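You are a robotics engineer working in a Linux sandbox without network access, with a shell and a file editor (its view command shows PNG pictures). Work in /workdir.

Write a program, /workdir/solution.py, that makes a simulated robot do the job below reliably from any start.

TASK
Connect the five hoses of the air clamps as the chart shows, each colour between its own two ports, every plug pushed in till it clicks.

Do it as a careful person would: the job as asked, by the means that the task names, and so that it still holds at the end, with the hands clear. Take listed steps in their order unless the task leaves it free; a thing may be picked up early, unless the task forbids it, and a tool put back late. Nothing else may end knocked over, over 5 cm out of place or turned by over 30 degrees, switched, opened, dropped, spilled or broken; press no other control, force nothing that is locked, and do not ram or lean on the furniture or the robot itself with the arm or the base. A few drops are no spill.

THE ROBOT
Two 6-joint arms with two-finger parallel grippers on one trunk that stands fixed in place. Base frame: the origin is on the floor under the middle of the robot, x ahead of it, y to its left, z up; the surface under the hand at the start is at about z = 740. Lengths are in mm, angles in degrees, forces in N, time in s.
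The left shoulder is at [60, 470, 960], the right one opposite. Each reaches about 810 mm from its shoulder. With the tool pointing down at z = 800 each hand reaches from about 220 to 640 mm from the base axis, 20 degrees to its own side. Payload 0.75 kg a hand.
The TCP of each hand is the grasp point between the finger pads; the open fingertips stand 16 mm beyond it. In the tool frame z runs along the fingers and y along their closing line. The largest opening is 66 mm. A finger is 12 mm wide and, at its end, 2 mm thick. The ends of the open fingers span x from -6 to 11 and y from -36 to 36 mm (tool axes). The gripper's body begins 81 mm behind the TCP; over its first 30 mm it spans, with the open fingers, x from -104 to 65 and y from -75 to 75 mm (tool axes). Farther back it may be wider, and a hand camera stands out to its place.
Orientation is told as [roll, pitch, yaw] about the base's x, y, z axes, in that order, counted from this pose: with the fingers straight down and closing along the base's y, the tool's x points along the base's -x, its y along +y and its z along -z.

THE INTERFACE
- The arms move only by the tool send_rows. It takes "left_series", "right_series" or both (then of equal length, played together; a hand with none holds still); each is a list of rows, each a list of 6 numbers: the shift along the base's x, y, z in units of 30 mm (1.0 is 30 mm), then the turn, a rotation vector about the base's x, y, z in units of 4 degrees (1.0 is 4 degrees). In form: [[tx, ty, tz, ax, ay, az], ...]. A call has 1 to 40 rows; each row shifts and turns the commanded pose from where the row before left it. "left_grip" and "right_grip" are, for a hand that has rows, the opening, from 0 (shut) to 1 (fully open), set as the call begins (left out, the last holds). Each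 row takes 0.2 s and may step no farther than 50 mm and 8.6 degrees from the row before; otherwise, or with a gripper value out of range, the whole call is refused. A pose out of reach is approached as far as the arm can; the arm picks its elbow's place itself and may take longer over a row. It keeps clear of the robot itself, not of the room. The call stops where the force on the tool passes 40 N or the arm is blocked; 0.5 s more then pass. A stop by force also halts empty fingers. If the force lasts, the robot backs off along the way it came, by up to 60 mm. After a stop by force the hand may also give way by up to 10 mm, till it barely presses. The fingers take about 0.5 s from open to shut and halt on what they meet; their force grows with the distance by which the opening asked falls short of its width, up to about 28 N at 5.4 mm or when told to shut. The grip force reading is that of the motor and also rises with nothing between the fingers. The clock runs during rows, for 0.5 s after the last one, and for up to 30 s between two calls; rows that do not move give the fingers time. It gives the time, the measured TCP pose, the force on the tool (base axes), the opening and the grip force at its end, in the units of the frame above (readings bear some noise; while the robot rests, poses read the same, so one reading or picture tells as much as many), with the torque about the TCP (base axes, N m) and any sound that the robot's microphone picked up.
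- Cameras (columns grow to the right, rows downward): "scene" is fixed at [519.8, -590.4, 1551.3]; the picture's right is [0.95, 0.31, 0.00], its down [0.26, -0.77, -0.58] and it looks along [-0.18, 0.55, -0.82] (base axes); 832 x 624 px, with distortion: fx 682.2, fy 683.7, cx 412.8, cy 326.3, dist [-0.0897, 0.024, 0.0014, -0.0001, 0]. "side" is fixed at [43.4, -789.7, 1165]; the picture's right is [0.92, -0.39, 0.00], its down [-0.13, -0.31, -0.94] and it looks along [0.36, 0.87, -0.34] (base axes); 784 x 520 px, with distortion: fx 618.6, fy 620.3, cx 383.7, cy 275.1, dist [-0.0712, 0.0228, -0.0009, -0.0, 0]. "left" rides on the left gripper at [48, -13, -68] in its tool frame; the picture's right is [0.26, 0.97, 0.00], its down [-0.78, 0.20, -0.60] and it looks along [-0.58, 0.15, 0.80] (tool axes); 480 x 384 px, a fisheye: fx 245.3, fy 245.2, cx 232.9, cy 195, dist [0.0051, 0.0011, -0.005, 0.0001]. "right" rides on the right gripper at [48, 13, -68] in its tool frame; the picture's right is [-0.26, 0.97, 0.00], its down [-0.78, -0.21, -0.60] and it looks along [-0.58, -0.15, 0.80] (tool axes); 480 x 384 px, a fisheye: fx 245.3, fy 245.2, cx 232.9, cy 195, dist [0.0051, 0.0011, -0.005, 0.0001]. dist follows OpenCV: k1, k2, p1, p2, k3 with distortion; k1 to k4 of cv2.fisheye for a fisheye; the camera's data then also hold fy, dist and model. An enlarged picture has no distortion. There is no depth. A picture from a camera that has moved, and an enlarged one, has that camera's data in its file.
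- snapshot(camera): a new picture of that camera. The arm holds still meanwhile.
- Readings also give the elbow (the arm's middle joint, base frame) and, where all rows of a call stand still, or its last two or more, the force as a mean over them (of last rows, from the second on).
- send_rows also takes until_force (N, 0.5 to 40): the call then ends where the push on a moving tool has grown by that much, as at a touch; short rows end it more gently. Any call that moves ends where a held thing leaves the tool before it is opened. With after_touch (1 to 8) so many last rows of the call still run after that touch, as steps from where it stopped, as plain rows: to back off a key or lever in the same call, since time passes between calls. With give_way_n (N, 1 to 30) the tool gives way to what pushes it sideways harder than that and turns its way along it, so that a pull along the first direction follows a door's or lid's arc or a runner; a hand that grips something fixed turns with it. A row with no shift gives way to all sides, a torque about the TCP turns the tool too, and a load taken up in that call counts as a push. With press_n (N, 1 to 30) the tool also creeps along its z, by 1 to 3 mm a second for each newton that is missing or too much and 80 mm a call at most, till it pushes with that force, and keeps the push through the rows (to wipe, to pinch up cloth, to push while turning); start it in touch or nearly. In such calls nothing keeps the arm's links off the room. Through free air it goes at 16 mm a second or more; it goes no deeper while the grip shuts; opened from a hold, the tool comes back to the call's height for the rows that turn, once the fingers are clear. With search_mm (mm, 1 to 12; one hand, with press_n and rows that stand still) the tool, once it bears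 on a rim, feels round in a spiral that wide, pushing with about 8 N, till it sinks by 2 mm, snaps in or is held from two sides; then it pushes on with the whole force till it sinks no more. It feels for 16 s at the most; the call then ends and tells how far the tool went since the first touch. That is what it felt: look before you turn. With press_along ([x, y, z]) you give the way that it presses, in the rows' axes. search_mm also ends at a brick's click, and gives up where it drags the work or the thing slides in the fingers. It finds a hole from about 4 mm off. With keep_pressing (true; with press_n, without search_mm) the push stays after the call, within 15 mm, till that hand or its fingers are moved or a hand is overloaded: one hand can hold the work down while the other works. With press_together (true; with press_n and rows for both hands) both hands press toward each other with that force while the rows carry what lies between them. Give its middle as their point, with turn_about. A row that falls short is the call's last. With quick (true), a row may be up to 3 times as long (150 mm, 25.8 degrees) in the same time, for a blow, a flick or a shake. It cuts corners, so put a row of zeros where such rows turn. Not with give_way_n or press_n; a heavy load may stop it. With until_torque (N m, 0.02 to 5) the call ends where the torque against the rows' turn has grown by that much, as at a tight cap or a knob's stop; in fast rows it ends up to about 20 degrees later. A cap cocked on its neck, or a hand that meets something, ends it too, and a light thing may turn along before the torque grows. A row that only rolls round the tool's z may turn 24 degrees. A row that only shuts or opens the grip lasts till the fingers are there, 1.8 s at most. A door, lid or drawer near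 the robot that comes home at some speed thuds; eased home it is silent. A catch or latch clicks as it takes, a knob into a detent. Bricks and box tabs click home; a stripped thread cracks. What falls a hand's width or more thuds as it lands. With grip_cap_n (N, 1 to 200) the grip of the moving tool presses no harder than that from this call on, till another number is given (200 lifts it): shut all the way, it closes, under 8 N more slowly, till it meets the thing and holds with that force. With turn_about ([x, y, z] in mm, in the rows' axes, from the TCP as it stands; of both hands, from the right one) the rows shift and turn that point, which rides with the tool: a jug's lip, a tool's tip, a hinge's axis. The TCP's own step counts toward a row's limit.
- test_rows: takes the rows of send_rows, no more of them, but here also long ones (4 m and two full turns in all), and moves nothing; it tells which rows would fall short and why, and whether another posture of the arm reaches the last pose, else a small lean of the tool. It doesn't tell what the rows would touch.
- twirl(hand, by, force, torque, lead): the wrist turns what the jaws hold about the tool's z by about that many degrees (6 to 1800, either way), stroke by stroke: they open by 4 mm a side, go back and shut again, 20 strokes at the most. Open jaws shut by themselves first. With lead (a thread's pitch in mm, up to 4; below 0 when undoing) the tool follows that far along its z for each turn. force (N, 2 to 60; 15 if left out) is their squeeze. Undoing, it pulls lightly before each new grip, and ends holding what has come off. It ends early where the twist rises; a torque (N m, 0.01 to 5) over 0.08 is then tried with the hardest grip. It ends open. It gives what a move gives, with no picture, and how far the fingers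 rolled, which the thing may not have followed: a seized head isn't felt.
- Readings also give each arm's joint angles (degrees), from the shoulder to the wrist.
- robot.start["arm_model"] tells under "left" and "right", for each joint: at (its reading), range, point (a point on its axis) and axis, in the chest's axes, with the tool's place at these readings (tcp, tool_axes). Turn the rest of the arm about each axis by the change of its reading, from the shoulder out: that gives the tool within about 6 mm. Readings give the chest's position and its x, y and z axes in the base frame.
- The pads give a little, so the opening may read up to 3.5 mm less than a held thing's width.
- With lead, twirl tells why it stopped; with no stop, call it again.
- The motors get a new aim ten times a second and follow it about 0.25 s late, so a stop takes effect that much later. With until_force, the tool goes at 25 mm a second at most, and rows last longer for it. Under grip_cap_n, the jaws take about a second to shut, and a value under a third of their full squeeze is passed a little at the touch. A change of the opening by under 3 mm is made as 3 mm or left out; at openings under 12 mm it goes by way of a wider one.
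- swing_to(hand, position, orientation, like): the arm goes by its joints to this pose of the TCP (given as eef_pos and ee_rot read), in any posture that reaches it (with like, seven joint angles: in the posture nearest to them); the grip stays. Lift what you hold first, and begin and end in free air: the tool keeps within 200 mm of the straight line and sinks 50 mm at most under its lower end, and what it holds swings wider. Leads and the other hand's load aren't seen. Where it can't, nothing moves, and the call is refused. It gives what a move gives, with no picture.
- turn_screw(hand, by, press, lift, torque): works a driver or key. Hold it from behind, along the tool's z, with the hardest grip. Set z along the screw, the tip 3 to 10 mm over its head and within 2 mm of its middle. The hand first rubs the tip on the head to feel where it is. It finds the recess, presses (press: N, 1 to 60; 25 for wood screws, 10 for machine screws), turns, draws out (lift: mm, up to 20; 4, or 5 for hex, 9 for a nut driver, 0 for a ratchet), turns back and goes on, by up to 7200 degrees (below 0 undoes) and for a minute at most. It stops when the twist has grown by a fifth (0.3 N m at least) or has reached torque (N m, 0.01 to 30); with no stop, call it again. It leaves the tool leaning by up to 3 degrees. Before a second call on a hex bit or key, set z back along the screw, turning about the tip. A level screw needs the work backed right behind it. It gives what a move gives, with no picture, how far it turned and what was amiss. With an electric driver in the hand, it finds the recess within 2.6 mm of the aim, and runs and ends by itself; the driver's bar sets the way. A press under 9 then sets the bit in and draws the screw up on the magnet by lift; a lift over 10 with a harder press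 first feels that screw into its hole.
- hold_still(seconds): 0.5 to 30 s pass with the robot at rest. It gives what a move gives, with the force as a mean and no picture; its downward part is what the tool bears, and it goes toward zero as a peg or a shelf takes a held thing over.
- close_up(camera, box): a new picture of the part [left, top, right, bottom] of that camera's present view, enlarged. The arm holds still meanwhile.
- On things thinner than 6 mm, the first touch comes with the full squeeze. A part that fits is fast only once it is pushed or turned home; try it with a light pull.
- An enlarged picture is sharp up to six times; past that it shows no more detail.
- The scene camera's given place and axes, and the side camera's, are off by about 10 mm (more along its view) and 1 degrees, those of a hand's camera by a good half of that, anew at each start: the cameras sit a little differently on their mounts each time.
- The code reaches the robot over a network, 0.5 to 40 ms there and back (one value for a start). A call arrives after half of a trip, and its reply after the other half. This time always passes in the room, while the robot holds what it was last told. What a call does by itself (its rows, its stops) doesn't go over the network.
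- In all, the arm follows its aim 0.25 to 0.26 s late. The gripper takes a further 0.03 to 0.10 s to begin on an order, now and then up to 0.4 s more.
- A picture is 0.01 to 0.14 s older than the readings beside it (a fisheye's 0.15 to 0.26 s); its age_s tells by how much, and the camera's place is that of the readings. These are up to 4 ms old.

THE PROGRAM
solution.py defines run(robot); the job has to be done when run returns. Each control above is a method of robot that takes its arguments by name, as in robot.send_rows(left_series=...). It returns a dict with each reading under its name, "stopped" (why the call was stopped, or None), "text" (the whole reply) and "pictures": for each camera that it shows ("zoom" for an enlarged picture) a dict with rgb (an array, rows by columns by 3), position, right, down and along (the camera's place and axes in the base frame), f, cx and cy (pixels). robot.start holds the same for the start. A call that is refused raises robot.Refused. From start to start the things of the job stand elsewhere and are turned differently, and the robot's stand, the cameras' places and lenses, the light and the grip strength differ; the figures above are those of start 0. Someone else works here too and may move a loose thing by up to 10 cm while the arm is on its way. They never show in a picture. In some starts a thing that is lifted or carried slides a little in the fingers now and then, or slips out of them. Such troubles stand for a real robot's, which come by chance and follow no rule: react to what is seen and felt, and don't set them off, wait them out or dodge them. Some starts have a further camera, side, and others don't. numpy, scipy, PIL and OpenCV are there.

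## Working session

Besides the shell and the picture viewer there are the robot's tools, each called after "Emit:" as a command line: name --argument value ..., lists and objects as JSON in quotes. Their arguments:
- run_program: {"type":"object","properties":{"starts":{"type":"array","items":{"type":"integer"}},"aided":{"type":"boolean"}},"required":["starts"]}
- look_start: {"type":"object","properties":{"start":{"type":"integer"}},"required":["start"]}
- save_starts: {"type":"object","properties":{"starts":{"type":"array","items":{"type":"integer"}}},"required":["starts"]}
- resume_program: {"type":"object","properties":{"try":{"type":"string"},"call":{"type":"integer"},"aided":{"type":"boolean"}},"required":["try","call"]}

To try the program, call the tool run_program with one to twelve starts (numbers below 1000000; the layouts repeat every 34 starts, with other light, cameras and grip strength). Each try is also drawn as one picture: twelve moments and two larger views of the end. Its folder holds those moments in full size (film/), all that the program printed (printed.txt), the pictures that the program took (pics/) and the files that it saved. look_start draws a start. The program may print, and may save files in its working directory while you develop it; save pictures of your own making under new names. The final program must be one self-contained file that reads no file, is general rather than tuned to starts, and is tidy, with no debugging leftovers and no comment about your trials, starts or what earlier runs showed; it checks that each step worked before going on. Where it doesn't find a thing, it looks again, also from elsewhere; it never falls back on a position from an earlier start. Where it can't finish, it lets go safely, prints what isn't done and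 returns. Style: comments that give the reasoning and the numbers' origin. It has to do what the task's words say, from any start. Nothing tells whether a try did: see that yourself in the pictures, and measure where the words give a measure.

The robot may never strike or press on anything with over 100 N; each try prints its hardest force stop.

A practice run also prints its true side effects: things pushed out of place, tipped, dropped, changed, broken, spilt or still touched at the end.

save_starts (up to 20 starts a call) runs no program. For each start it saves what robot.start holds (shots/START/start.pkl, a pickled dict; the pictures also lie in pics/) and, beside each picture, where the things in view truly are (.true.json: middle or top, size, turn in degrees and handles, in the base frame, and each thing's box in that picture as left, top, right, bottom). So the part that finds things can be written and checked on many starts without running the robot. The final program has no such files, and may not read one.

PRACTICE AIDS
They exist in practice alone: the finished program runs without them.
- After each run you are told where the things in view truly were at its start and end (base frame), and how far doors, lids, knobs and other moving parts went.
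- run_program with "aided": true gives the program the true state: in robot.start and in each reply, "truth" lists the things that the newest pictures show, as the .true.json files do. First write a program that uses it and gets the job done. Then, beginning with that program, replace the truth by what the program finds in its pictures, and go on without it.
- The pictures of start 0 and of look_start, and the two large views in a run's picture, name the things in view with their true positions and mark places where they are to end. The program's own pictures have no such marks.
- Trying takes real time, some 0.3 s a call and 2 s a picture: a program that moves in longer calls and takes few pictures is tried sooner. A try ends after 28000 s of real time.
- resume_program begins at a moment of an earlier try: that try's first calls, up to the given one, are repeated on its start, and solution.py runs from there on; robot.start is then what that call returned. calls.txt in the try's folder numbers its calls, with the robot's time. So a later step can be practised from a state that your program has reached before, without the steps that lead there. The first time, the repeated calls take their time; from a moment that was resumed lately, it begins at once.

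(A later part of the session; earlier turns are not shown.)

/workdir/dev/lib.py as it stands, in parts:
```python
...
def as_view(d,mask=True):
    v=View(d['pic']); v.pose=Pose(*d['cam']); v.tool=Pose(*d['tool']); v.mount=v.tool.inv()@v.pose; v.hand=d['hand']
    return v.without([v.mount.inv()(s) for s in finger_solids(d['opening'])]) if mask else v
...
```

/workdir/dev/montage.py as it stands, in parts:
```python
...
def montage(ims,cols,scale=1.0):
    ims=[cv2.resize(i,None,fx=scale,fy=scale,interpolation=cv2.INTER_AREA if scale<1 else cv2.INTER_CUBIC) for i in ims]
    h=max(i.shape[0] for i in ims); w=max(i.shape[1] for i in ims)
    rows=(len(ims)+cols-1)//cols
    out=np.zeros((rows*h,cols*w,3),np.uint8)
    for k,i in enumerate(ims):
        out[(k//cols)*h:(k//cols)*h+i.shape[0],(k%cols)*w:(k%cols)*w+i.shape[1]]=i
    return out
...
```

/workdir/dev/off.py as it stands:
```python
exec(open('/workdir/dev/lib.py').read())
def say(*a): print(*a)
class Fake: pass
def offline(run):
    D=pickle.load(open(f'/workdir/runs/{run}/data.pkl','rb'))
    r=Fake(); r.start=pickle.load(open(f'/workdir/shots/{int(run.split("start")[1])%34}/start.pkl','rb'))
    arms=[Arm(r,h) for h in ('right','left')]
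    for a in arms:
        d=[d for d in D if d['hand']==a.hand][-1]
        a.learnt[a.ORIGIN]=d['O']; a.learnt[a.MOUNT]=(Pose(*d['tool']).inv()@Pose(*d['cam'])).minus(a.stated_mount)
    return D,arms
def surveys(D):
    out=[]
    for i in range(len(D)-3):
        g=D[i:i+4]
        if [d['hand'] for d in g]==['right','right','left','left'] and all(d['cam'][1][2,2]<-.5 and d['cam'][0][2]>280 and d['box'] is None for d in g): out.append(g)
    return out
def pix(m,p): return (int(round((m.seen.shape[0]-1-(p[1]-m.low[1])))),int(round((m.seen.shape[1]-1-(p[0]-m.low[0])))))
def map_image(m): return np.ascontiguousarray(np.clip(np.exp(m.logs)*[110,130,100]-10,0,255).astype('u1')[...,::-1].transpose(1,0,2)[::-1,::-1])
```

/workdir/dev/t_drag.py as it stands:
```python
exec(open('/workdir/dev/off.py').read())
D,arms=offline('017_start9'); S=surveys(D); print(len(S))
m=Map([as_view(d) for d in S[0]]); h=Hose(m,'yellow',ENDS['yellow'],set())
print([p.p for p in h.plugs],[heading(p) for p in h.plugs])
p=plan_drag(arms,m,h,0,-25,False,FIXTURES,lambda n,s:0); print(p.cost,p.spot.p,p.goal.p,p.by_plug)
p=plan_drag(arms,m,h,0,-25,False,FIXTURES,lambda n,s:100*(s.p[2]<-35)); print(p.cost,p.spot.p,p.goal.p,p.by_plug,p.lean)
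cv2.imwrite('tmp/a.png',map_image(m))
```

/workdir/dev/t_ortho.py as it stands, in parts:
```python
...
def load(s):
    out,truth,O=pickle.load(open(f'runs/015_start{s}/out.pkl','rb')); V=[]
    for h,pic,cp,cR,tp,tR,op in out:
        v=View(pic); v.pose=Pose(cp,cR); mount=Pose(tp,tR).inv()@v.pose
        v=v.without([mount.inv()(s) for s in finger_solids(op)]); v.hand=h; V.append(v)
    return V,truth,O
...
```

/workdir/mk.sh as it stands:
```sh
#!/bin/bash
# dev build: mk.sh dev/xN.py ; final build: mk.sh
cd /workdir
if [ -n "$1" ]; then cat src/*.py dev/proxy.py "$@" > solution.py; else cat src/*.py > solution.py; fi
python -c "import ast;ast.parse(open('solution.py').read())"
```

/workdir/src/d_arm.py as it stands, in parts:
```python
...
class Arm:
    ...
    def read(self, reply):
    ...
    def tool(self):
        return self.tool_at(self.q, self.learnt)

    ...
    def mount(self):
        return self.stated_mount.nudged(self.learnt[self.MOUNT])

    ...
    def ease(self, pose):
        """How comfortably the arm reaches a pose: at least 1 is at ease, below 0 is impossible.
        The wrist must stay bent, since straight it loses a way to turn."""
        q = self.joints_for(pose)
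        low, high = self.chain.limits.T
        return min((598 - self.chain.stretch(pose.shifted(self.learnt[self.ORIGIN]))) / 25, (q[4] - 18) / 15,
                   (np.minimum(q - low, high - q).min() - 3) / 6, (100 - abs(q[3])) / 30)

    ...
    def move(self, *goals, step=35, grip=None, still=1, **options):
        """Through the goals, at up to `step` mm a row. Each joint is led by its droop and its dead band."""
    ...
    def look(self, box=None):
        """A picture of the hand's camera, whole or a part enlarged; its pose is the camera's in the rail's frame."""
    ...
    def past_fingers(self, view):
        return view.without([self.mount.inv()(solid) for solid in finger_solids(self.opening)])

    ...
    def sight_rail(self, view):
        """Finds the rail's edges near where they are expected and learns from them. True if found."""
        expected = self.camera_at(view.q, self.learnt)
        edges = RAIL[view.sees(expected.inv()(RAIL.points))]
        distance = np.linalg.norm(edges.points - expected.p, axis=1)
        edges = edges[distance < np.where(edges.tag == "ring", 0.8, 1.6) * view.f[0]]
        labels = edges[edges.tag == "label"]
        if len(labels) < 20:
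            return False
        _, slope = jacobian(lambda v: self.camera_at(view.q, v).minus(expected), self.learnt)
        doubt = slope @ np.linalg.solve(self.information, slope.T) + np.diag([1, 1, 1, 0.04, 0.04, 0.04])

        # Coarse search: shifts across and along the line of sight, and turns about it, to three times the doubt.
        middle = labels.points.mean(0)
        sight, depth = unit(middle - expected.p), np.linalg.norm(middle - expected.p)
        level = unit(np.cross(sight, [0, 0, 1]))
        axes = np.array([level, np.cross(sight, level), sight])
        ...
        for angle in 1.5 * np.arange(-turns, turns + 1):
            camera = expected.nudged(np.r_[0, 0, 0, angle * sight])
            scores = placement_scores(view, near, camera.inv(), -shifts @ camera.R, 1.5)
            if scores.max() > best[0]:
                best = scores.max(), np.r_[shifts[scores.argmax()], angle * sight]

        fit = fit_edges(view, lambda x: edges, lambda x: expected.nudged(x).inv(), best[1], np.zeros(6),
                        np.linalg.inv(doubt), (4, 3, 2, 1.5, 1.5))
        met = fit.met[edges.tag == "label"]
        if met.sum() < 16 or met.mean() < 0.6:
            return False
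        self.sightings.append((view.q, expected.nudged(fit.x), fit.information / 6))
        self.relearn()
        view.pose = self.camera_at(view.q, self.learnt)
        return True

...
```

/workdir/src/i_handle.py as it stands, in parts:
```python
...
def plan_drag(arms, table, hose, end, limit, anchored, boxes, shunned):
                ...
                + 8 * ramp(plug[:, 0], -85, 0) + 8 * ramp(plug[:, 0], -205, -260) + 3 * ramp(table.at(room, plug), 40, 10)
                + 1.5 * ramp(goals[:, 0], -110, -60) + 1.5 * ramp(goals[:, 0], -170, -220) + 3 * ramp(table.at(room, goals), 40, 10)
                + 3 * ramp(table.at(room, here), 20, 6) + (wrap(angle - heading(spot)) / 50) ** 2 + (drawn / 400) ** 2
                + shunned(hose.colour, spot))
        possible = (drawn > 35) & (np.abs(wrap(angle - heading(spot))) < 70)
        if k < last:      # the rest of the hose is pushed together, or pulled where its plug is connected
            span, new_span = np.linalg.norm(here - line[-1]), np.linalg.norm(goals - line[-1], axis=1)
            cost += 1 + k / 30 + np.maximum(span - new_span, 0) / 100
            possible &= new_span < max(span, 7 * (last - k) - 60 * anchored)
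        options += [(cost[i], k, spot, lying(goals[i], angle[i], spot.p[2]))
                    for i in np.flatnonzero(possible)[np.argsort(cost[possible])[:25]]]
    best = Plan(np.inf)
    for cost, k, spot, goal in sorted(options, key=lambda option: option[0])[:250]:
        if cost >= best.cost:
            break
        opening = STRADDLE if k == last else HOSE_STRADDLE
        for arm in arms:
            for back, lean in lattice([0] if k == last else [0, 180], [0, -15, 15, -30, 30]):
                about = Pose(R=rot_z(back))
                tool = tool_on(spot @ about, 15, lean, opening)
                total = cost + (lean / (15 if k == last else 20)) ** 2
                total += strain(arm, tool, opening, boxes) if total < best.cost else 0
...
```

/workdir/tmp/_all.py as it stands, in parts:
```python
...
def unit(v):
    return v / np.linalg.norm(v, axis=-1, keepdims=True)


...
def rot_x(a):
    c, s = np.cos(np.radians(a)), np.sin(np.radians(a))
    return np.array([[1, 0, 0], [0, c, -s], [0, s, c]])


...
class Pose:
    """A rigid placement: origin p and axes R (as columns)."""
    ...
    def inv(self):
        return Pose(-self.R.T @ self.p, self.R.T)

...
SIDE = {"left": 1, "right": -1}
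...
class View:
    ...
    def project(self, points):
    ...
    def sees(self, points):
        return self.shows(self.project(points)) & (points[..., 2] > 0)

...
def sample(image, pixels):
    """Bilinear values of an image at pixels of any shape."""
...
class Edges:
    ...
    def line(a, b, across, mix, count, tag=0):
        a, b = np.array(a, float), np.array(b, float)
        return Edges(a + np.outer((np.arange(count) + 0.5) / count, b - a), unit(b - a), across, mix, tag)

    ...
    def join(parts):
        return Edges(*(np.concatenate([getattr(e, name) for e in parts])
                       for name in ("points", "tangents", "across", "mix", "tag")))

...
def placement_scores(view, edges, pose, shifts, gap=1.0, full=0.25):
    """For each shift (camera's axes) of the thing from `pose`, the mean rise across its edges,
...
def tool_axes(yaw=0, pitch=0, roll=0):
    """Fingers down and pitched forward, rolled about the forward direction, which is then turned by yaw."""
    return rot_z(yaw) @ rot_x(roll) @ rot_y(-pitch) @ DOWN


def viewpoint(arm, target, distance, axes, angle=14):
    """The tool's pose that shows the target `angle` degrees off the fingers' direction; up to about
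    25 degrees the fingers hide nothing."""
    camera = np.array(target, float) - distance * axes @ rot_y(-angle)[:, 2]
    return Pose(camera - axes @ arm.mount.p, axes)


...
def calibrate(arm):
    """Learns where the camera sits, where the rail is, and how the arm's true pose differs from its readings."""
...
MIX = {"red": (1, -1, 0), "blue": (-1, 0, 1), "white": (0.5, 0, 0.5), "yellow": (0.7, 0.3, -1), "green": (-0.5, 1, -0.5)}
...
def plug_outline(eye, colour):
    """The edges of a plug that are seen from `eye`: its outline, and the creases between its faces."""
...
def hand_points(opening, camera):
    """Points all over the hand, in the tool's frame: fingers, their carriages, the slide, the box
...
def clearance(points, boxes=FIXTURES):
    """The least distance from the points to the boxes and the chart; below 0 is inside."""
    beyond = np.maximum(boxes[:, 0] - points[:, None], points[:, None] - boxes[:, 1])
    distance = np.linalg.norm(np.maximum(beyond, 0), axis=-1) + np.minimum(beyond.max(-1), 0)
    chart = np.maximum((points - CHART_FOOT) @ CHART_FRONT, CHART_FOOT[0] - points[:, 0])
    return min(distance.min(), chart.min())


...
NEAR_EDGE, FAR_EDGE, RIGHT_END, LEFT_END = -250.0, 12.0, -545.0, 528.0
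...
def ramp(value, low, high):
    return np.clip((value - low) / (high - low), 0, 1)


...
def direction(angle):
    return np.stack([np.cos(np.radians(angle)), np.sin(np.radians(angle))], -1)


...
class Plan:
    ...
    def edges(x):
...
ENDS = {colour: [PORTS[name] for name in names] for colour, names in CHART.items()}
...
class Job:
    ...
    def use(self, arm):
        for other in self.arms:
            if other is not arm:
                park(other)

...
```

View /workdir/tmp/a.png

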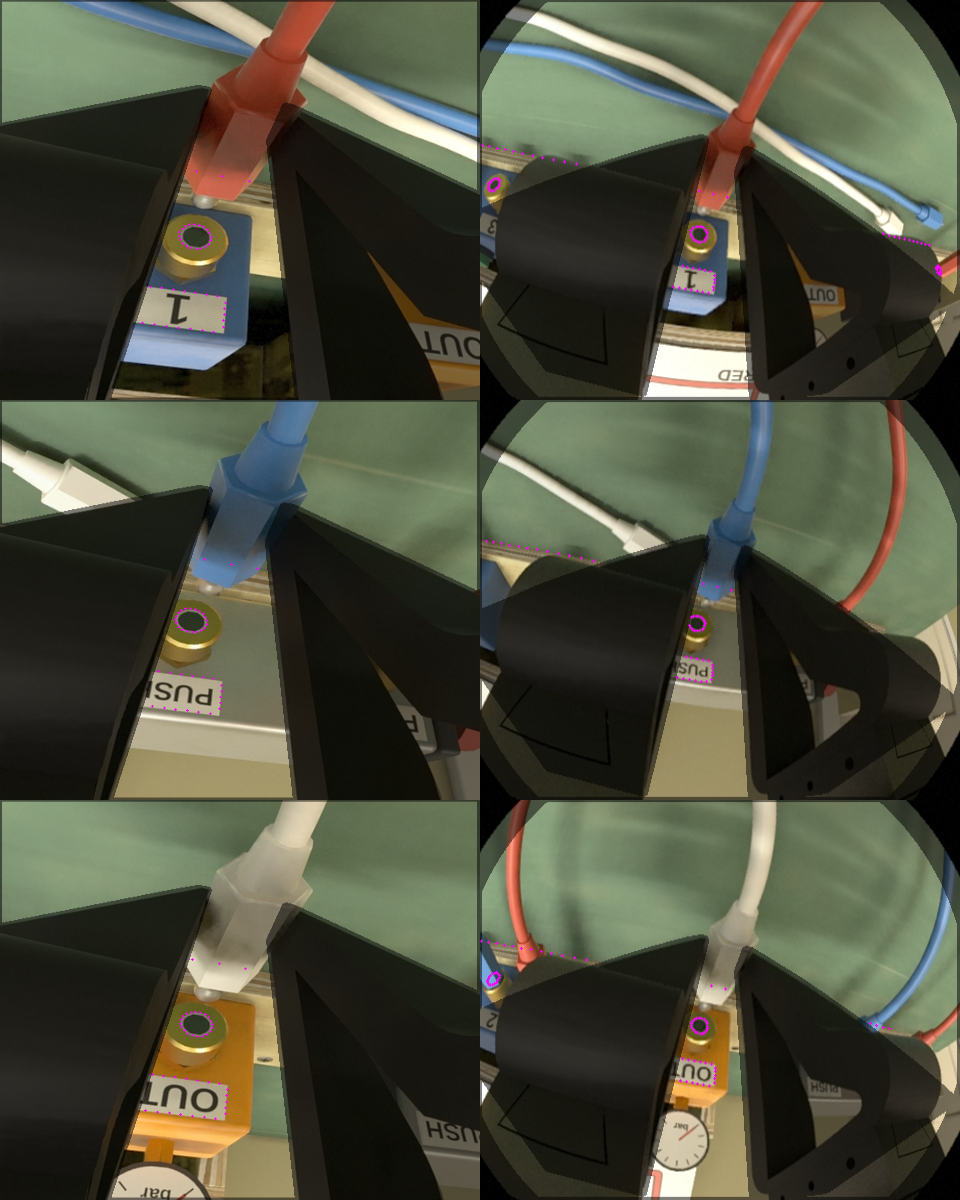

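```bash
cd /workdir && sed -n 44,80p runs/017_start9/dev.txt | cut -c1-170
```

```text
   hover [16.71 -2.86  0.  ] cover 0.00 -18
   at [-1.13  1.7  -1.09  0.39  0.17  0.14]
   opening 16.0
   stage lag 3.2 [ 1.6  0.1 -5.3] 16.0 None
   stage lag 0.3 [ 6.2 -9.8 -3.8] 16.0 None
   stage lag 2.0 [ 0.2 -0.9 -4.9] 16.0 None
   stage lag 2.8 [-5.9  8.9  2. ] 16.0 None
   held 0.84 [-0.67  0.07 -0.33  1.1   0.13 -0.62] 0.77 16.0
   sight False False
   near [-2.91 -0.55 -0.41]
   push 0 [ 0.73  0.16 -0.52] F[-7.8  7.9  1.9] M[-0.04 -0.06  0.04] o16.0
   push 0 [2.94 0.1  0.03] F[-11.5  11.6   3.2] M[-0.06 -0.19  0.06] o16.0
   push 0 [ 3.73 -0.09 -0.29] F[-14.2  12.3   5.3] M[-0.09 -0.19  0.12] o16.0
   push 4 [ 7.05 -0.01 -0.4 ] F[-8.9  4.6  4. ] M[0.12 0.23 0.06] o16.0
   push 4 [ 7.97 -0.1   0.01] F[-17.2  14.    5.1] M[-0.1  -0.18  0.08] o16.0
   push 8 [ 8.84 -0.51 -0.62] F[-19.7  11.2   5.6] M[0.23 0.19 0.14] o16.0
   push 12 [ 9.95 -0.36 -0.61] F[-25.9  13.9   3.9] M[-0.2   0.11  0.22] o16.0
   push 16 [12.28 -0.46 -0.49] F[-26.4  12.2   1.4] M[0.04 0.44 0.21] o16.0
   push 16 [14.29 -0.53 -0.47] F[-24.    7.7   1.9] M[-0.01  0.4   0.1 ] o16.0 ## heard: snap
MAP 6 blue 0 [[-32.0, 305.0], None] calls 172
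CONNECT blue 280 left [-32.51 286.66] 87 pitch 20 lean -15 cost 2.0
   hover [16.91  1.46  0.  ] cover 0.00 -18
   at [ 0.25  0.95 -0.3   0.28  0.13  0.11]
   opening 15.4
   stage lag 4.4 [ 6.4 -5.7 -5.1] 15.4 None
   stage lag 1.8 [ 6.1 -5.2 -4.2] 15.4 None
   stage lag 2.1 [ 5.9 -6.1 -5.2] 15.4 None
   held 0.85 [-1.74 -0.09  0.03 14.96 -1.04  0.24] 0.78 15.4
   sight False False
   near [-1.85 -0.98  0.51]
   push 0 [0.51 0.59 0.5 ] F[-6.9  3.2  2.3] M[-0.05 -0.08  0.04] o14.0
   push 0 [2.39 0.13 0.09] F[-10.5   4.8   3.4] M[-0.04 -0.15  0.07] o14.0
   push 0 [ 3.47  0.06 -0.06] F[-12.1   5.3   6.6] M[-0.06 -0.17  0.1 ] o14.0
   push 4 [6.72 0.03 0.16] F[-11.1   3.7   5.1] M[0.06 0.19 0.02] o14.0
   push 4 [7.71 0.06 0.06] F[-17.7   6.3   5.7] M[-0.08 -0.22  0.04] o14.0
   push 8 [8.34 0.12 0.03] F[-21.8   6.    6.3] M[-0.05 -0.14  0.07] o14.0
   push 12 [ 9.35  0.22 -0.12] F[-22.7   3.8   6.9] M[0.25 0.3  0.19] o14.0
```

```bash
cd /workdir && python - <<'EOF'
import re
p='src/d_arm.py'; s=open(p).read()
s=s.replace('''        if len(labels) < 20:
            return False''','''        if len(labels) < 10:
            return False''')
s=s.replace('''        met = fit.met[edges.tag == "label"]
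        if met.sum() < 16 or met.mean() < 0.6:''','''        if fit.met[edges.tag != "foot"].sum() < 18 or fit.met[edges.tag == "label"].mean() < 0.6:''')
open(p,'w').write(s)
p='src/i_handle.py'; s=open(p).read()
s=s.replace('''            possible &= new_span < max(span, 7 * (last - k) - 60 * anchored)
''','''            possible &= new_span < max(span, 7 * (last - k) - 60 * anchored)
            if not anchored:      # at worst the far plug is shoved along, and must not leave the table or hit the woodwork
                for shoved in (goals + line[-1] - here, goals + span * direction(angle)):
                    possible &= (shoved[:, 1] > RIGHT_END + 30) & (shoved[:, 1] < LEFT_END - 10)
                    cost += 4 * ramp(shoved[:, 0], -210, -270) + 2 * ramp(shoved[:, 0], -60, 0)
''')
open(p,'w').write(s)
EOF
python dev/t_drag.py; tail -3 runs/017_start0/calls.txt | cut -c1-200
cat > dev/x10.py <<'EOF'
def restart(robot,layout):
    s=dict(pickle.load(open(f'/workdir/shots/{layout}/start.pkl','rb'))); r=robot.hold_still(seconds=.5)
    for k in r:
        if k!='pictures': s[k]=r[k]
    s['pictures']={h:robot.snapshot(camera=h)['pictures'][h] for h in SIDE}; robot.start=s
DATA=[]
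def keep(a,v,tag,box=None):
    r=a.robot.last
    DATA.append(dict(hand=a.hand,pic=r['pictures']['zoom' if box else a.hand],cam=(v.pose.p,v.pose.R),tool=(a.tool.p,a.tool.R),opening=a.opening,tag=tag,O=a.learnt[a.ORIGIN].copy(),box=box))
def experiment(robot):
    print(sorted(robot.start))
    restart(robot,0)
    job=Job(robot)
    try:
        for arm in job.arms:
            job.use(arm); calibrate(arm); s=arm.side
            for y,yaw,pitch,d in ((0,-20,65,300),(60,0,75,280)):
                pose=viewpoint(arm,(160,s*y,140),d,tool_axes(s*yaw,pitch),12); say('chart',arm.ease(pose),clearance(pose(hand_points(66,arm.mount.p))),pose.p)
                if arm.ease(pose)>0:
                    arm.move(pose); v=arm.look(); keep(arm,v,'chart')
            for y in ((315,140,25) if s>0 else (-70,-265)):
                for pitch in (0,20):
                    pose=viewpoint(arm,(-15,y,0),190,tool_axes(0,pitch),12); say('port',y,pitch,arm.ease(pose),clearance(pose(hand_points(66,arm.mount.p))),pose.p)
                    if arm.ease(pose)>0:
                        arm.move(pose); v=arm.past_fingers(arm.look()); say(arm.sight_rail(v)); keep(arm,v,('port',y,pitch))
    finally: pickle.dump(DATA,open('data.pkl','wb')); robot.log=[]
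EOF
./mk.sh dev/x10.py
```

```text
16
[array([  0.95, 164.3 , -32.5 ]), array([ -72.46, -324.14,  -32.5 ])] [np.float64(84.52631578947368), np.float64(-98.13333333333331)]
7.7776606624878095 [ -69.92 -306.32  -32.5 ] [-165.  -507.   -32.5] True
7.7776606624878095 [ -69.92 -306.32  -32.5 ] [-165.  -507.   -32.5] True 0
509 724.7 s send_rows
510 727.2 s send_rows
511 728.0 s send_rows
```

Emit:
resume_program --try "017_start0" --call 511

```text
start 0: the program ran to its end; ended at 814 s after 55 calls; force stops 1, the hardest at 40 N; side effects: none; picture: runs/018_start0/film.png
truly, at the start (base frame, mm): green air hose middle [317.0, -69.0, 744.0]; green hose plug middle [308.0, 167.0, 747.0], turned -44.0 degrees; green hose plug middle [327.0, -305.0, 747.0], turned 23.0 degrees; red air hose middle [330.0, 148.0, 744.0]; red hose plug middle [327.0, 384.0, 747.0], turned -35.0 degrees; red hose plug middle [332.0, -88.0, 747.0], turned -88.0 degrees; yellow air hose middle [448.0, -116.0, 744.0]; yellow hose plug middle [485.0, 117.0, 747.0], turned 136.0 degrees; yellow hose plug middle [411.0, -349.0, 747.0], turned 114.0 degrees; blue air hose middle [421.0, 107.0, 746.0]; blue hose plug middle [456.0, 340.0, 747.0], turned 71.0 degrees; blue hose plug middle [375.0, -124.0, 747.0], turned -20.0 degrees; white air hose middle [421.0, 16.0, 745.0]; white hose plug middle [402.0, 251.0, 747.0], turned 4.0 degrees; white hose plug middle [421.0, -219.0, 747.0], turned 178.0 degrees; hose chart middle [693.0, -35.0, 963.0], turned -90.0 degrees
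truly, at the end (base frame, mm): green air hose middle [374.0, -231.0, 760.0]; green hose plug middle [490.0, -127.0, 780.0], turned 78.0 degrees; green hose plug middle [490.0, -335.0, 779.0], turned 106.0 degrees; red air hose middle [380.0, 186.0, 766.0]; red hose plug middle [490.0, 315.0, 780.0], turned 86.0 degrees; red hose plug middle [490.0, 57.0, 780.0], turned 114.0 degrees; yellow air hose middle [370.0, -173.0, 762.0]; yellow hose plug middle [489.0, -81.0, 780.0], turned 88.0 degrees; yellow hose plug middle [489.0, -265.0, 780.0], turned 93.0 degrees; blue air hose middle [375.0, 129.0, 763.0]; blue hose plug middle [490.0, 245.0, 780.0], turned 86.0 degrees; blue hose plug middle [488.0, 11.0, 780.0], turned -91.0 degrees; white air hose middle [370.0, 60.0, 760.0]; white hose plug middle [490.0, 150.0, 780.0], turned -89.0 degrees; white hose plug middle [490.0, -35.0, 779.0], turned -91.0 degrees; hose chart middle [693.0, -35.0, 963.0], turned -90.0 degrees
['arm_model', 'chest axes', 'chest position', "left joints allow a turn about the tool's z of", 'left_ee_rot', 'left_eef_pos', 'left_elbow', 'left_finger_force', 'left_joint angles', 'left_moment', 'left_opening', 'left_wrist_force', 'pictures', 'right_ee_rot', 'right_eef_pos', 'right_elbow', 'right_finger_force', 'right_joint angles', 'right_moment', 'right_opening', 'right_wrist_force', 'stopped', 'stops so far', 't', 'text']
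```

```bash
cd /workdir && cat runs/018_start0/dev.txt && cat > dev/t_ch.py <<'EOF'
exec(open('/workdir/dev/off.py').read())
D=pickle.load(open('runs/018_start0/data.pkl','rb'))
cv2.imwrite('tmp/a.png',montage([cv2.resize(d['pic']['rgb'][...,::-1],None,fx=.8,fy=.8) for d in D],4))
EOF
python dev/t_ch.py
```

```text
chart 0.010211063260443609 171.61181128233181 [-49.43 -87.78 221.99]
chart -0.015160350534270133 141.21740843869907 [-57.64 -70.86 180.31]
port -70 0 0.6707755384635357 80.5557284188395 [-13.69 -80.86 132.63]
True
port -70 20 2.6121299185499 103.34716438502682 [-59.2  -80.97 125.01]
True
port -265 0 3.1903223318977973 90.29235830687051 [ -13.72 -275.92  132.62]
True
port -265 20 1.613697782066896 106.07453541525335 [ -59.08 -275.89  125.14]
True
chart 0.5538229150209389 133.4616637530841 [-34.01  84.1  225.23]
chart 0.32572392890327534 109.07825472270073 [-42.69  72.67 186.24]
port 315 0 3.2874641880363358 74.90993337074639 [ -4.09 327.67 119.72]
True
port 315 20 1.526214979347171 90.63945670693448 [-45.67 327.58 116.25]
True
port 140 0 0.6825734927724443 23.529160109015955 [ -4.06 152.45 119.66]
True
port 140 20 2.544414722284721 55.48824464403796 [-45.64 152.58 116.28]
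True
port 25 0 -2.392922983668541 64.53576612652166 [ -4.    37.5  119.76]
port 25 20 0.452340812185962 87.27392803777981 [-45.62  37.5  116.3 ]
True
```

View /workdir/tmp/a.png

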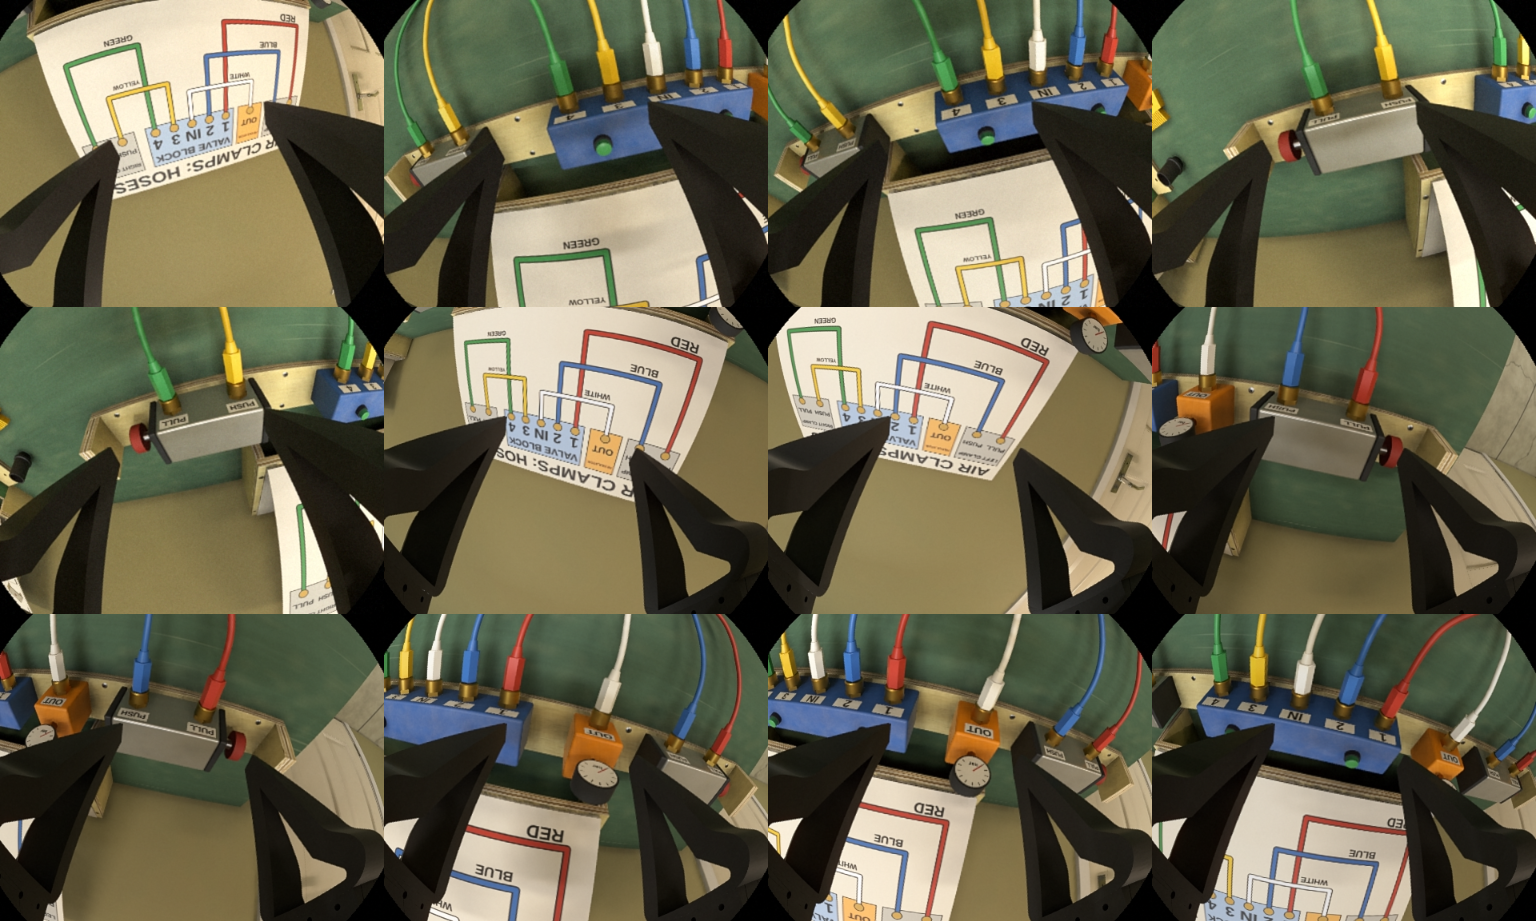

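```bash
cd /workdir && cat > dev/t_ch.py <<'EOF'
exec(open('/workdir/dev/off.py').read())
D=pickle.load(open('runs/018_start0/data.pkl','rb'))
up=unit(np.array([193,0,265.])); ims=[]
for d in D:
    if d['tag']!='chart': continue
    v=as_view(d); ys=np.arange(230,-230,-.8); ts=np.arange(180,-180,-.8)
    P=np.array([190,0,183.])+ts[:,None,None]*up+ys[None,:,None]*np.array([0,1,0])
    c=v.pose.inv()(P); im=sample(v.rgb,v.project(c))[...,::-1].copy(); im[~v.sees(c)]//=3
    for y in range(-200,201,50): cv2.line(im,(int((230-y)/.8),0),(int((230-y)/.8),8),(255,0,255)); cv2.putText(im,str(y),(int((230-y)/.8)-10,20),0,.35,(255,0,255))
    for t in range(-150,151,50): cv2.line(im,(0,int((180-t)/.8)),(8,int((180-t)/.8)),(255,0,255)); cv2.putText(im,str(t),(10,int((180-t)/.8)+3),0,.35,(255,0,255))
    ims.append(im)
cv2.imwrite('tmp/a.png',montage(ims,3))
def gap_at(view, colour, port):
    gaps = np.arange(-4, 14, 0.5); best=(-1,0,0)
    for roll in range(0, 60, 6):
        plug = Pose([0, port, 0], rot_x(roll))
        scores = placement_scores(view, plug_outline(plug.inv()(view.pose.p), colour), view.pose.inv() @ plug, np.outer(-gaps, view.pose.R[0]), 1.5)
        best = max(best, (scores.max(), gaps[scores.argmax()],roll))
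    return best
for d in D:
    if d['tag']=='chart': continue
    v=as_view(d); out=[]
    for c,ports in ENDS.items():
        for p in ports:
            if abs(p-d['tag'][1])<75: out.append(f"{c} {p}: %.2f gap %.1f r%d"%gap_at(v,c,p)+" other %.2f"%max(gap_at(v,o,p)[0] for o in MIX if o!=c))
    print(d['hand'],d['tag'],' | '.join(out))
EOF
python dev/t_ch.py
```

```text
right ('port', -70, 0) white 0: 0.90 gap 0.5 r6 other 0.49 | yellow -46: 0.85 gap -2.0 r24 other 0.81 | green -92: 0.66 gap -0.5 r0 other 0.47
right ('port', -70, 20) white 0: 0.90 gap 1.0 r6 other 0.58 | yellow -46: 0.78 gap -1.5 r24 other 0.78 | green -92: 0.77 gap 0.5 r6 other 0.60
right ('port', -265, 0) yellow -230: 0.85 gap 2.5 r54 other 0.84 | green -300: 0.69 gap 0.0 r54 other 0.56
right ('port', -265, 20) yellow -230: 0.84 gap -2.0 r54 other 0.85 | green -300: 0.70 gap 0.5 r0 other 0.58
left ('port', 315, 0) red 350: 0.88 gap 0.0 r6 other 0.75 | blue 280: 0.87 gap 0.5 r6 other 0.82
left ('port', 315, 20) red 350: 0.84 gap 0.0 r12 other 0.73 | blue 280: 0.90 gap 0.5 r6 other 0.75
left ('port', 140, 0) red 92: 0.90 gap -0.5 r54 other 0.79 | white 185: 0.88 gap 0.5 r0 other 0.50
left ('port', 140, 20) red 92: 0.90 gap 0.0 r0 other 0.77 | white 185: 0.89 gap 1.0 r0 other 0.51
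left ('port', 25, 20) red 92: 0.93 gap 0.0 r0 other 0.82 | blue 46: 0.89 gap 1.5 r12 other 0.74 | white 0: 0.89 gap 1.0 r6 other 0.48 | yellow -46: 0.81 gap -2.5 r36 other 0.68
```

View /workdir/tmp/a.png

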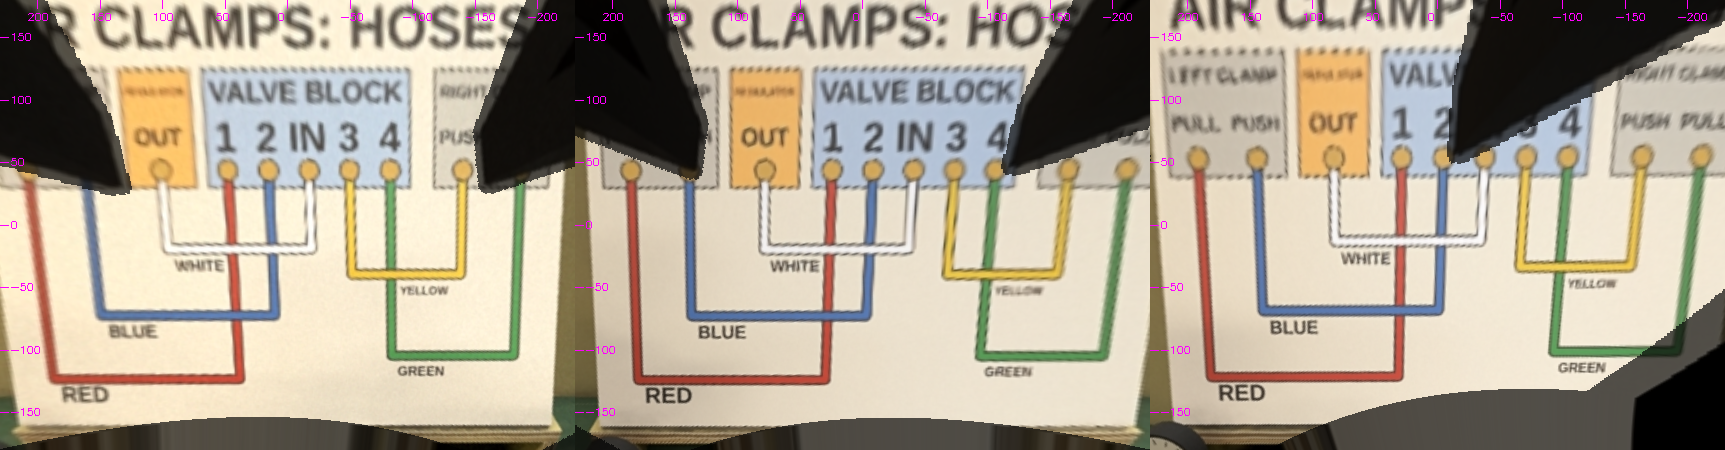

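```bash
cd /workdir && cat > dev/t_ch2.py <<'EOF'
exec(open('/workdir/dev/off.py').read())
from scipy.optimize import minimize
D=pickle.load(open('runs/018_start0/data.pkl','rb')); V=[as_view(d) for d in D if d['tag']=='chart']
up=unit(np.array([193,0,265.]))
def ray(k,px,py):
    P=np.array([190,0,183.])+(180-.8*py)*up+(230-.8*(px-575*k))*np.array([0,1,0]); return V[k].pose.p,unit(P-V[k].pose.p)
def tri(*obs):
    A=np.zeros((3,3));b=np.zeros(3)
    for k,o in enumerate(obs):
        if o is None: continue
        c,d=ray(k,*o); M=np.eye(3)-np.outer(d,d); A+=M;b+=M@c
    return np.linalg.solve(A,b)
Q=np.array([tri((161,169),(765,169),(1334,157)),tri((390,169),(994,169),(1567,156)),tri((53,378),(637,379),(1211,376)),tri((240,378),(826,379),(1399,376)),tri((515,355),(1105,356),(1680,351))])
print(Q); c=Q.mean(0); u=unit(Q[:2].mean(0)*[1,0,1]-Q[2:4].mean(0)*[1,0,1]); print(u,np.degrees(np.arctan2(u[2],u[0])))
o=Q[:2].mean(0)*[1,0,1]; print(o); ims=[]
for v in V:
    ys=np.arange(230,-230,-.8); ts=np.arange(140,-220,-.8)
    P=o+ts[:,None,None]*u+ys[None,:,None]*np.array([0,1,0])
    c=v.pose.inv()(P); im=sample(v.rgb,v.project(c))[...,::-1].copy(); im[~v.sees(c)]//=3
    for y in range(-200,201,50): cv2.line(im,(int((230-y)/.8),0),(int((230-y)/.8),8),(255,0,255)); cv2.putText(im,str(y),(int((230-y)/.8)-10,20),0,.35,(255,0,255))
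    for t in range(-200,151,50): cv2.line(im,(0,int((140-t)/.8)),(8,int((140-t)/.8)),(255,0,255)); cv2.putText(im,str(t),(10,int((140-t)/.8)+3),0,.35,(255,0,255))
    ims.append(im)
    ys=np.arange(200,-200,-1.); P=o+np.arange(-36,-20,2)[:,None,None]*u+ys[None,:,None]*np.array([0,1,0]); L=np.log(sample(v.smooth,v.project(v.pose.inv()(P)))).mean(0); L-=np.median(L,0)
    dark=cv2.GaussianBlur(-L.sum(1)[None],(0,0),2.5)[0]; pk=[i for i in range(1,399) if dark[i]>dark[i-1] and dark[i]>=dark[i+1] and dark[i]>.15]
    print([(int(ys[i]),L[i].round(2).tolist()) for i in pk])
cv2.imwrite('tmp/a.png',montage(ims,3))
EOF
python dev/t_ch2.py
```

```text
[[ 181.89   80.25  218.19]
 [ 181.57  -83.8   218.33]
 [ 109.56  177.15   88.11]
 [ 108.06   32.18   88.77]
 [ 114.46 -177.25  104.96]]
[ 0.49 -0.    0.87] 60.676810004886526
[181.73  -0.   218.26]
[(176, [-0.3100000023841858, -0.7900000214576721, -0.8999999761581421]), (134, [-0.7599999904632568, -0.6200000047683716, -0.3400000035762787]), (84, [-0.12999999523162842, -0.14000000059604645, -0.12999999523162842]), (76, [-0.10000000149011612, -0.10999999940395355, -0.10000000149011612]), (33, [-0.20000000298023224, -0.8799999952316284, -0.9700000286102295]), (4, [-0.8199999928474426, -0.5699999928474426, -0.18000000715255737]), (-22, [-0.23000000417232513, -0.23000000417232513, -0.1899999976158142]), (-29, [-0.25999999046325684, -0.27000001072883606, -0.23000000417232513]), (-54, [-0.03999999910593033, -0.15000000596046448, -0.7900000214576721]), (-84, [-0.7699999809265137, -0.3400000035762787, -0.6700000166893005]), (-136, [-0.029999999329447746, -0.14000000059604645, -0.7699999809265137]), (-177, [-0.800000011920929, -0.3700000047683716, -0.6899999976158142])]
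[(177, [-0.23000000417232513, -0.9300000071525574, -1.0199999809265137]), (135, [-0.8899999856948853, -0.6000000238418579, -0.1899999976158142]), (84, [-0.3100000023841858, -0.3100000023841858, -0.2800000011920929]), (77, [-0.23999999463558197, -0.23000000417232513, -0.20999999344348907]), (33, [-0.1899999976158142, -0.8700000047683716, -0.9200000166893005]), (3, [-0.8500000238418579, -0.5600000023841858, -0.15000000596046448]), (-22, [-0.20000000298023224, -0.1899999976158142, -0.17000000178813934]), (-29, [-0.4399999976158142, -0.4300000071525574, -0.3799999952316284]), (-55, [-0.03999999910593033, -0.12999999523162842, -0.7900000214576721]), (-85, [-0.8100000023841858, -0.4099999964237213, -0.7300000190734863]), (-137, [-0.10000000149011612, -0.20999999344348907, -0.7900000214576721]), (-179, [-0.7699999809265137, -0.44999998807907104, -0.7200000286102295])]
[(176, [-0.2800000011920929, -0.9300000071525574, -1.0099999904632568]), (135, [-0.8600000143051147, -0.6000000238418579, -0.2199999988079071]), (84, [-0.3100000023841858, -0.3100000023841858, -0.2800000011920929]), (77, [-0.23999999463558197, -0.23000000417232513, -0.20999999344348907]), (33, [-0.17000000178813934, -0.7799999713897705, -0.8100000023841858]), (4, [-0.7799999713897705, -0.5299999713897705, -0.17000000178813934]), (-29, [-0.2800000011920929, -0.27000001072883606, -0.23999999463558197]), (-55, [-0.009999999776482582, -0.11999999731779099, -0.7400000095367432]), (-84, [-0.7900000214576721, -0.3799999952316284, -0.699999988079071]), (-137, [-0.07000000029802322, -0.1899999976158142, -0.7799999713897705]), (-178, [-0.7799999713897705, -0.4399999976158142, -0.7300000190734863])]
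```

View /workdir/tmp/a.png

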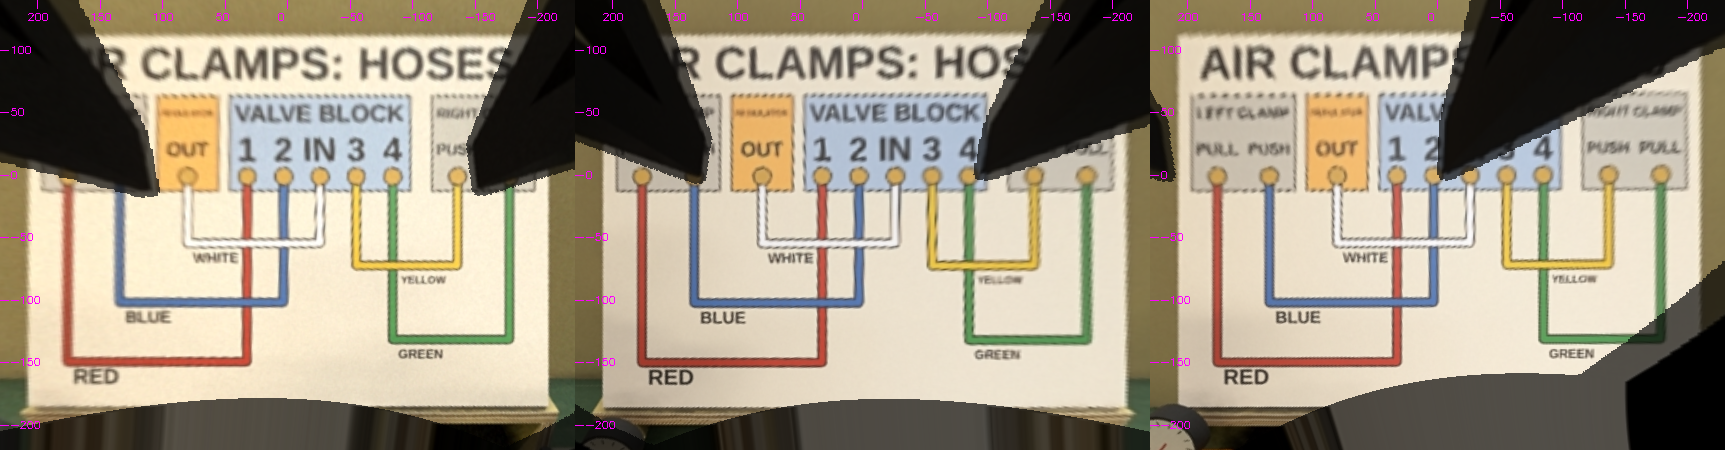

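```bash
cd /workdir && cat > dev/t_gap.py <<'EOF'
exec(open('/workdir/dev/off.py').read())
D=pickle.load(open('runs/018_start0/data.pkl','rb'))
E={"red":[350,92],"blue":[280,46],"white":[185,0],"yellow":[-46,-230],"green":[-92,-300]}
def gap_at(view, colour, port,full,g):
    gaps = np.arange(-4, 14, 0.5); best=(-1,0,0)
    for roll in range(0, 60, 6):
        plug = Pose([0, port, 0], rot_x(roll)); e=plug_outline(plug.inv()(view.pose.p), colour); e=e[(e.tag=='outline')]
        if rear: e=e[e.points[:,0]<-6]
        scores = placement_scores(view, e, view.pose.inv() @ plug, np.outer(-gaps, view.pose.R[0]), g, full)
        best = max(best, (scores.max(), gaps[scores.argmax()],roll))
    return best
for rear in (0,1):
 for full,g in ((.25,1),(.5,1),(1,1),(1,1.5)):
  R={c:[] for c in E}; N=[]
  for d in D:
    if d['tag']=='chart': continue
    v=as_view(d)
    for c,ports in E.items():
        for p in ports:
            if abs(p-d['tag'][1])<50: R[c].append(gap_at(v,c,p,full,g)[:2]); N.append(gap_at(v,c,p+23,full,g)[0])
  print(rear,full,g,' '.join(f"{c} s{min(r[0] for r in R[c]):.2f} g{min(r[1] for r in R[c])}..{max(r[1] for r in R[c])}" for c in E),'none %.2f'%max(N))
# ease of the viewpoints for every stand
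D,arms=offline('017_start9')
for name,tg,dist,opts in [('chart',(168,y,194),d,[(yaw,p) for yaw in (0,-20,-35) for p in (50,60,70)]) for y in (0,40) for d in (280,340)]:
    out=[]
    for yaw,p in opts:
        e=[]
        for ox in (453,503,553):
            for oy in (-85,-35,15,65):
                ee=[]
                for a in arms:
                    a.learnt[a.ORIGIN]=ox,oy,780; ee.append(a.ease(viewpoint(a,np.array(tg)*[1,a.side,1],dist,tool_axes(a.side*yaw,p),12)))
                e.append(sorted(ee))
        out.append(f"{yaw},{p}:%.1f/%.1f"%tuple(np.min(e,0)))
    print(tg,dist,' '.join(out))
for y in (315,138,23,-69,-265):
    e=[]
    for ox in (453,503,553):
        for oy in (-85,-35,15,65):
            for a in arms: a.learnt[a.ORIGIN]=ox,oy,780
            e.append([max(a.ease(viewpoint(a,(-15,y,0),190,tool_axes(0,p),12)) for a in arms) for p in (10,20,30)])
    print(y,np.min(e,0))
EOF
python dev/t_gap.py
```

```text
0 0.25 1 red s0.90 g-1.5..-1.0 blue s0.92 g0.0..1.5 white s0.92 g-1.0..1.0 yellow s0.81 g-2.0..3.0 green s0.52 g-2.0..-1.5 none 0.18
0 0.5 1 red s0.75 g-1.0..-1.0 blue s0.76 g-0.5..1.0 white s0.85 g-0.5..0.0 yellow s0.64 g-2.0..2.5 green s0.26 g-2.0..-1.5 none 0.11
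0 1 1 red s0.39 g-1.0..-1.0 blue s0.45 g-1.5..-0.5 white s0.49 g-1.0..0.0 yellow s0.33 g-2.0..2.5 green s0.13 g-2.0..-1.5 none 0.05
0 1 1.5 red s0.51 g-1.0..-0.5 blue s0.57 g-1.0..0.0 white s0.61 g-0.5..0.0 yellow s0.45 g-2.0..3.0 green s0.17 g-1.5..-1.0 none 0.07
1 0.25 1 red s0.90 g0.0..1.5 blue s0.89 g0.0..2.5 white s0.88 g1.0..1.5 yellow s0.90 g-0.5..1.0 green s0.55 g0.0..0.5 none 0.10
1 0.5 1 red s0.84 g0.0..0.5 blue s0.67 g0.0..1.5 white s0.82 g0.0..0.5 yellow s0.77 g0.5..2.0 green s0.28 g0.0..0.5 none 0.05
1 1 1 red s0.43 g0.0..0.5 blue s0.34 g0.0..1.5 white s0.46 g0.0..1.0 yellow s0.40 g0.5..2.0 green s0.14 g0.0..0.5 none 0.03
1 1 1.5 red s0.57 g0.0..0.5 blue s0.45 g0.0..1.5 white s0.58 g0.0..1.0 yellow s0.54 g0.5..2.0 green s0.19 g0.0..0.5 none 0.04
(168, 0, 194) 280 0,50:-3.7/-0.7 0,60:-2.1/1.1 0,70:-0.9/0.6 -20,50:-1.0/1.5 -20,60:0.3/1.0 -20,70:-0.4/0.2 -35,50:-0.3/1.2 -35,60:-0.5/-0.2 -35,70:-2.5/-1.8
(168, 0, 194) 340 0,50:-3.2/-0.1 0,60:-1.4/1.3 0,70:-0.1/0.6 -20,50:0.1/1.7 -20,60:0.4/1.1 -20,70:-0.4/0.2 -35,50:1.1/1.5 -35,60:-0.3/-0.1 -35,70:-2.5/-2.0
(168, 40, 194) 280 0,50:-2.5/0.4 0,60:-0.8/1.2 0,70:0.4/0.5 -20,50:0.0/1.3 -20,60:-0.0/0.7 -20,70:-0.9/0.0 -35,50:0.7/1.1 -35,60:-0.5/-0.4 -35,70:-2.7/-2.0
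(168, 40, 194) 340 0,50:-1.9/1.0 0,60:-0.1/1.2 0,70:0.5/0.8 -20,50:1.1/1.5 -20,60:0.1/0.8 -20,70:-0.8/-0.0 -35,50:1.3/1.4 -35,60:-0.3/-0.2 -35,70:-2.7/-1.9
315 [1.94 0.99 0.05]
138 [-0.08  1.5   1.14]
23 [-1.25  0.3   1.73]
-69 [-1.48  0.06  1.47]
-265 [2.12 1.2  0.35]
```

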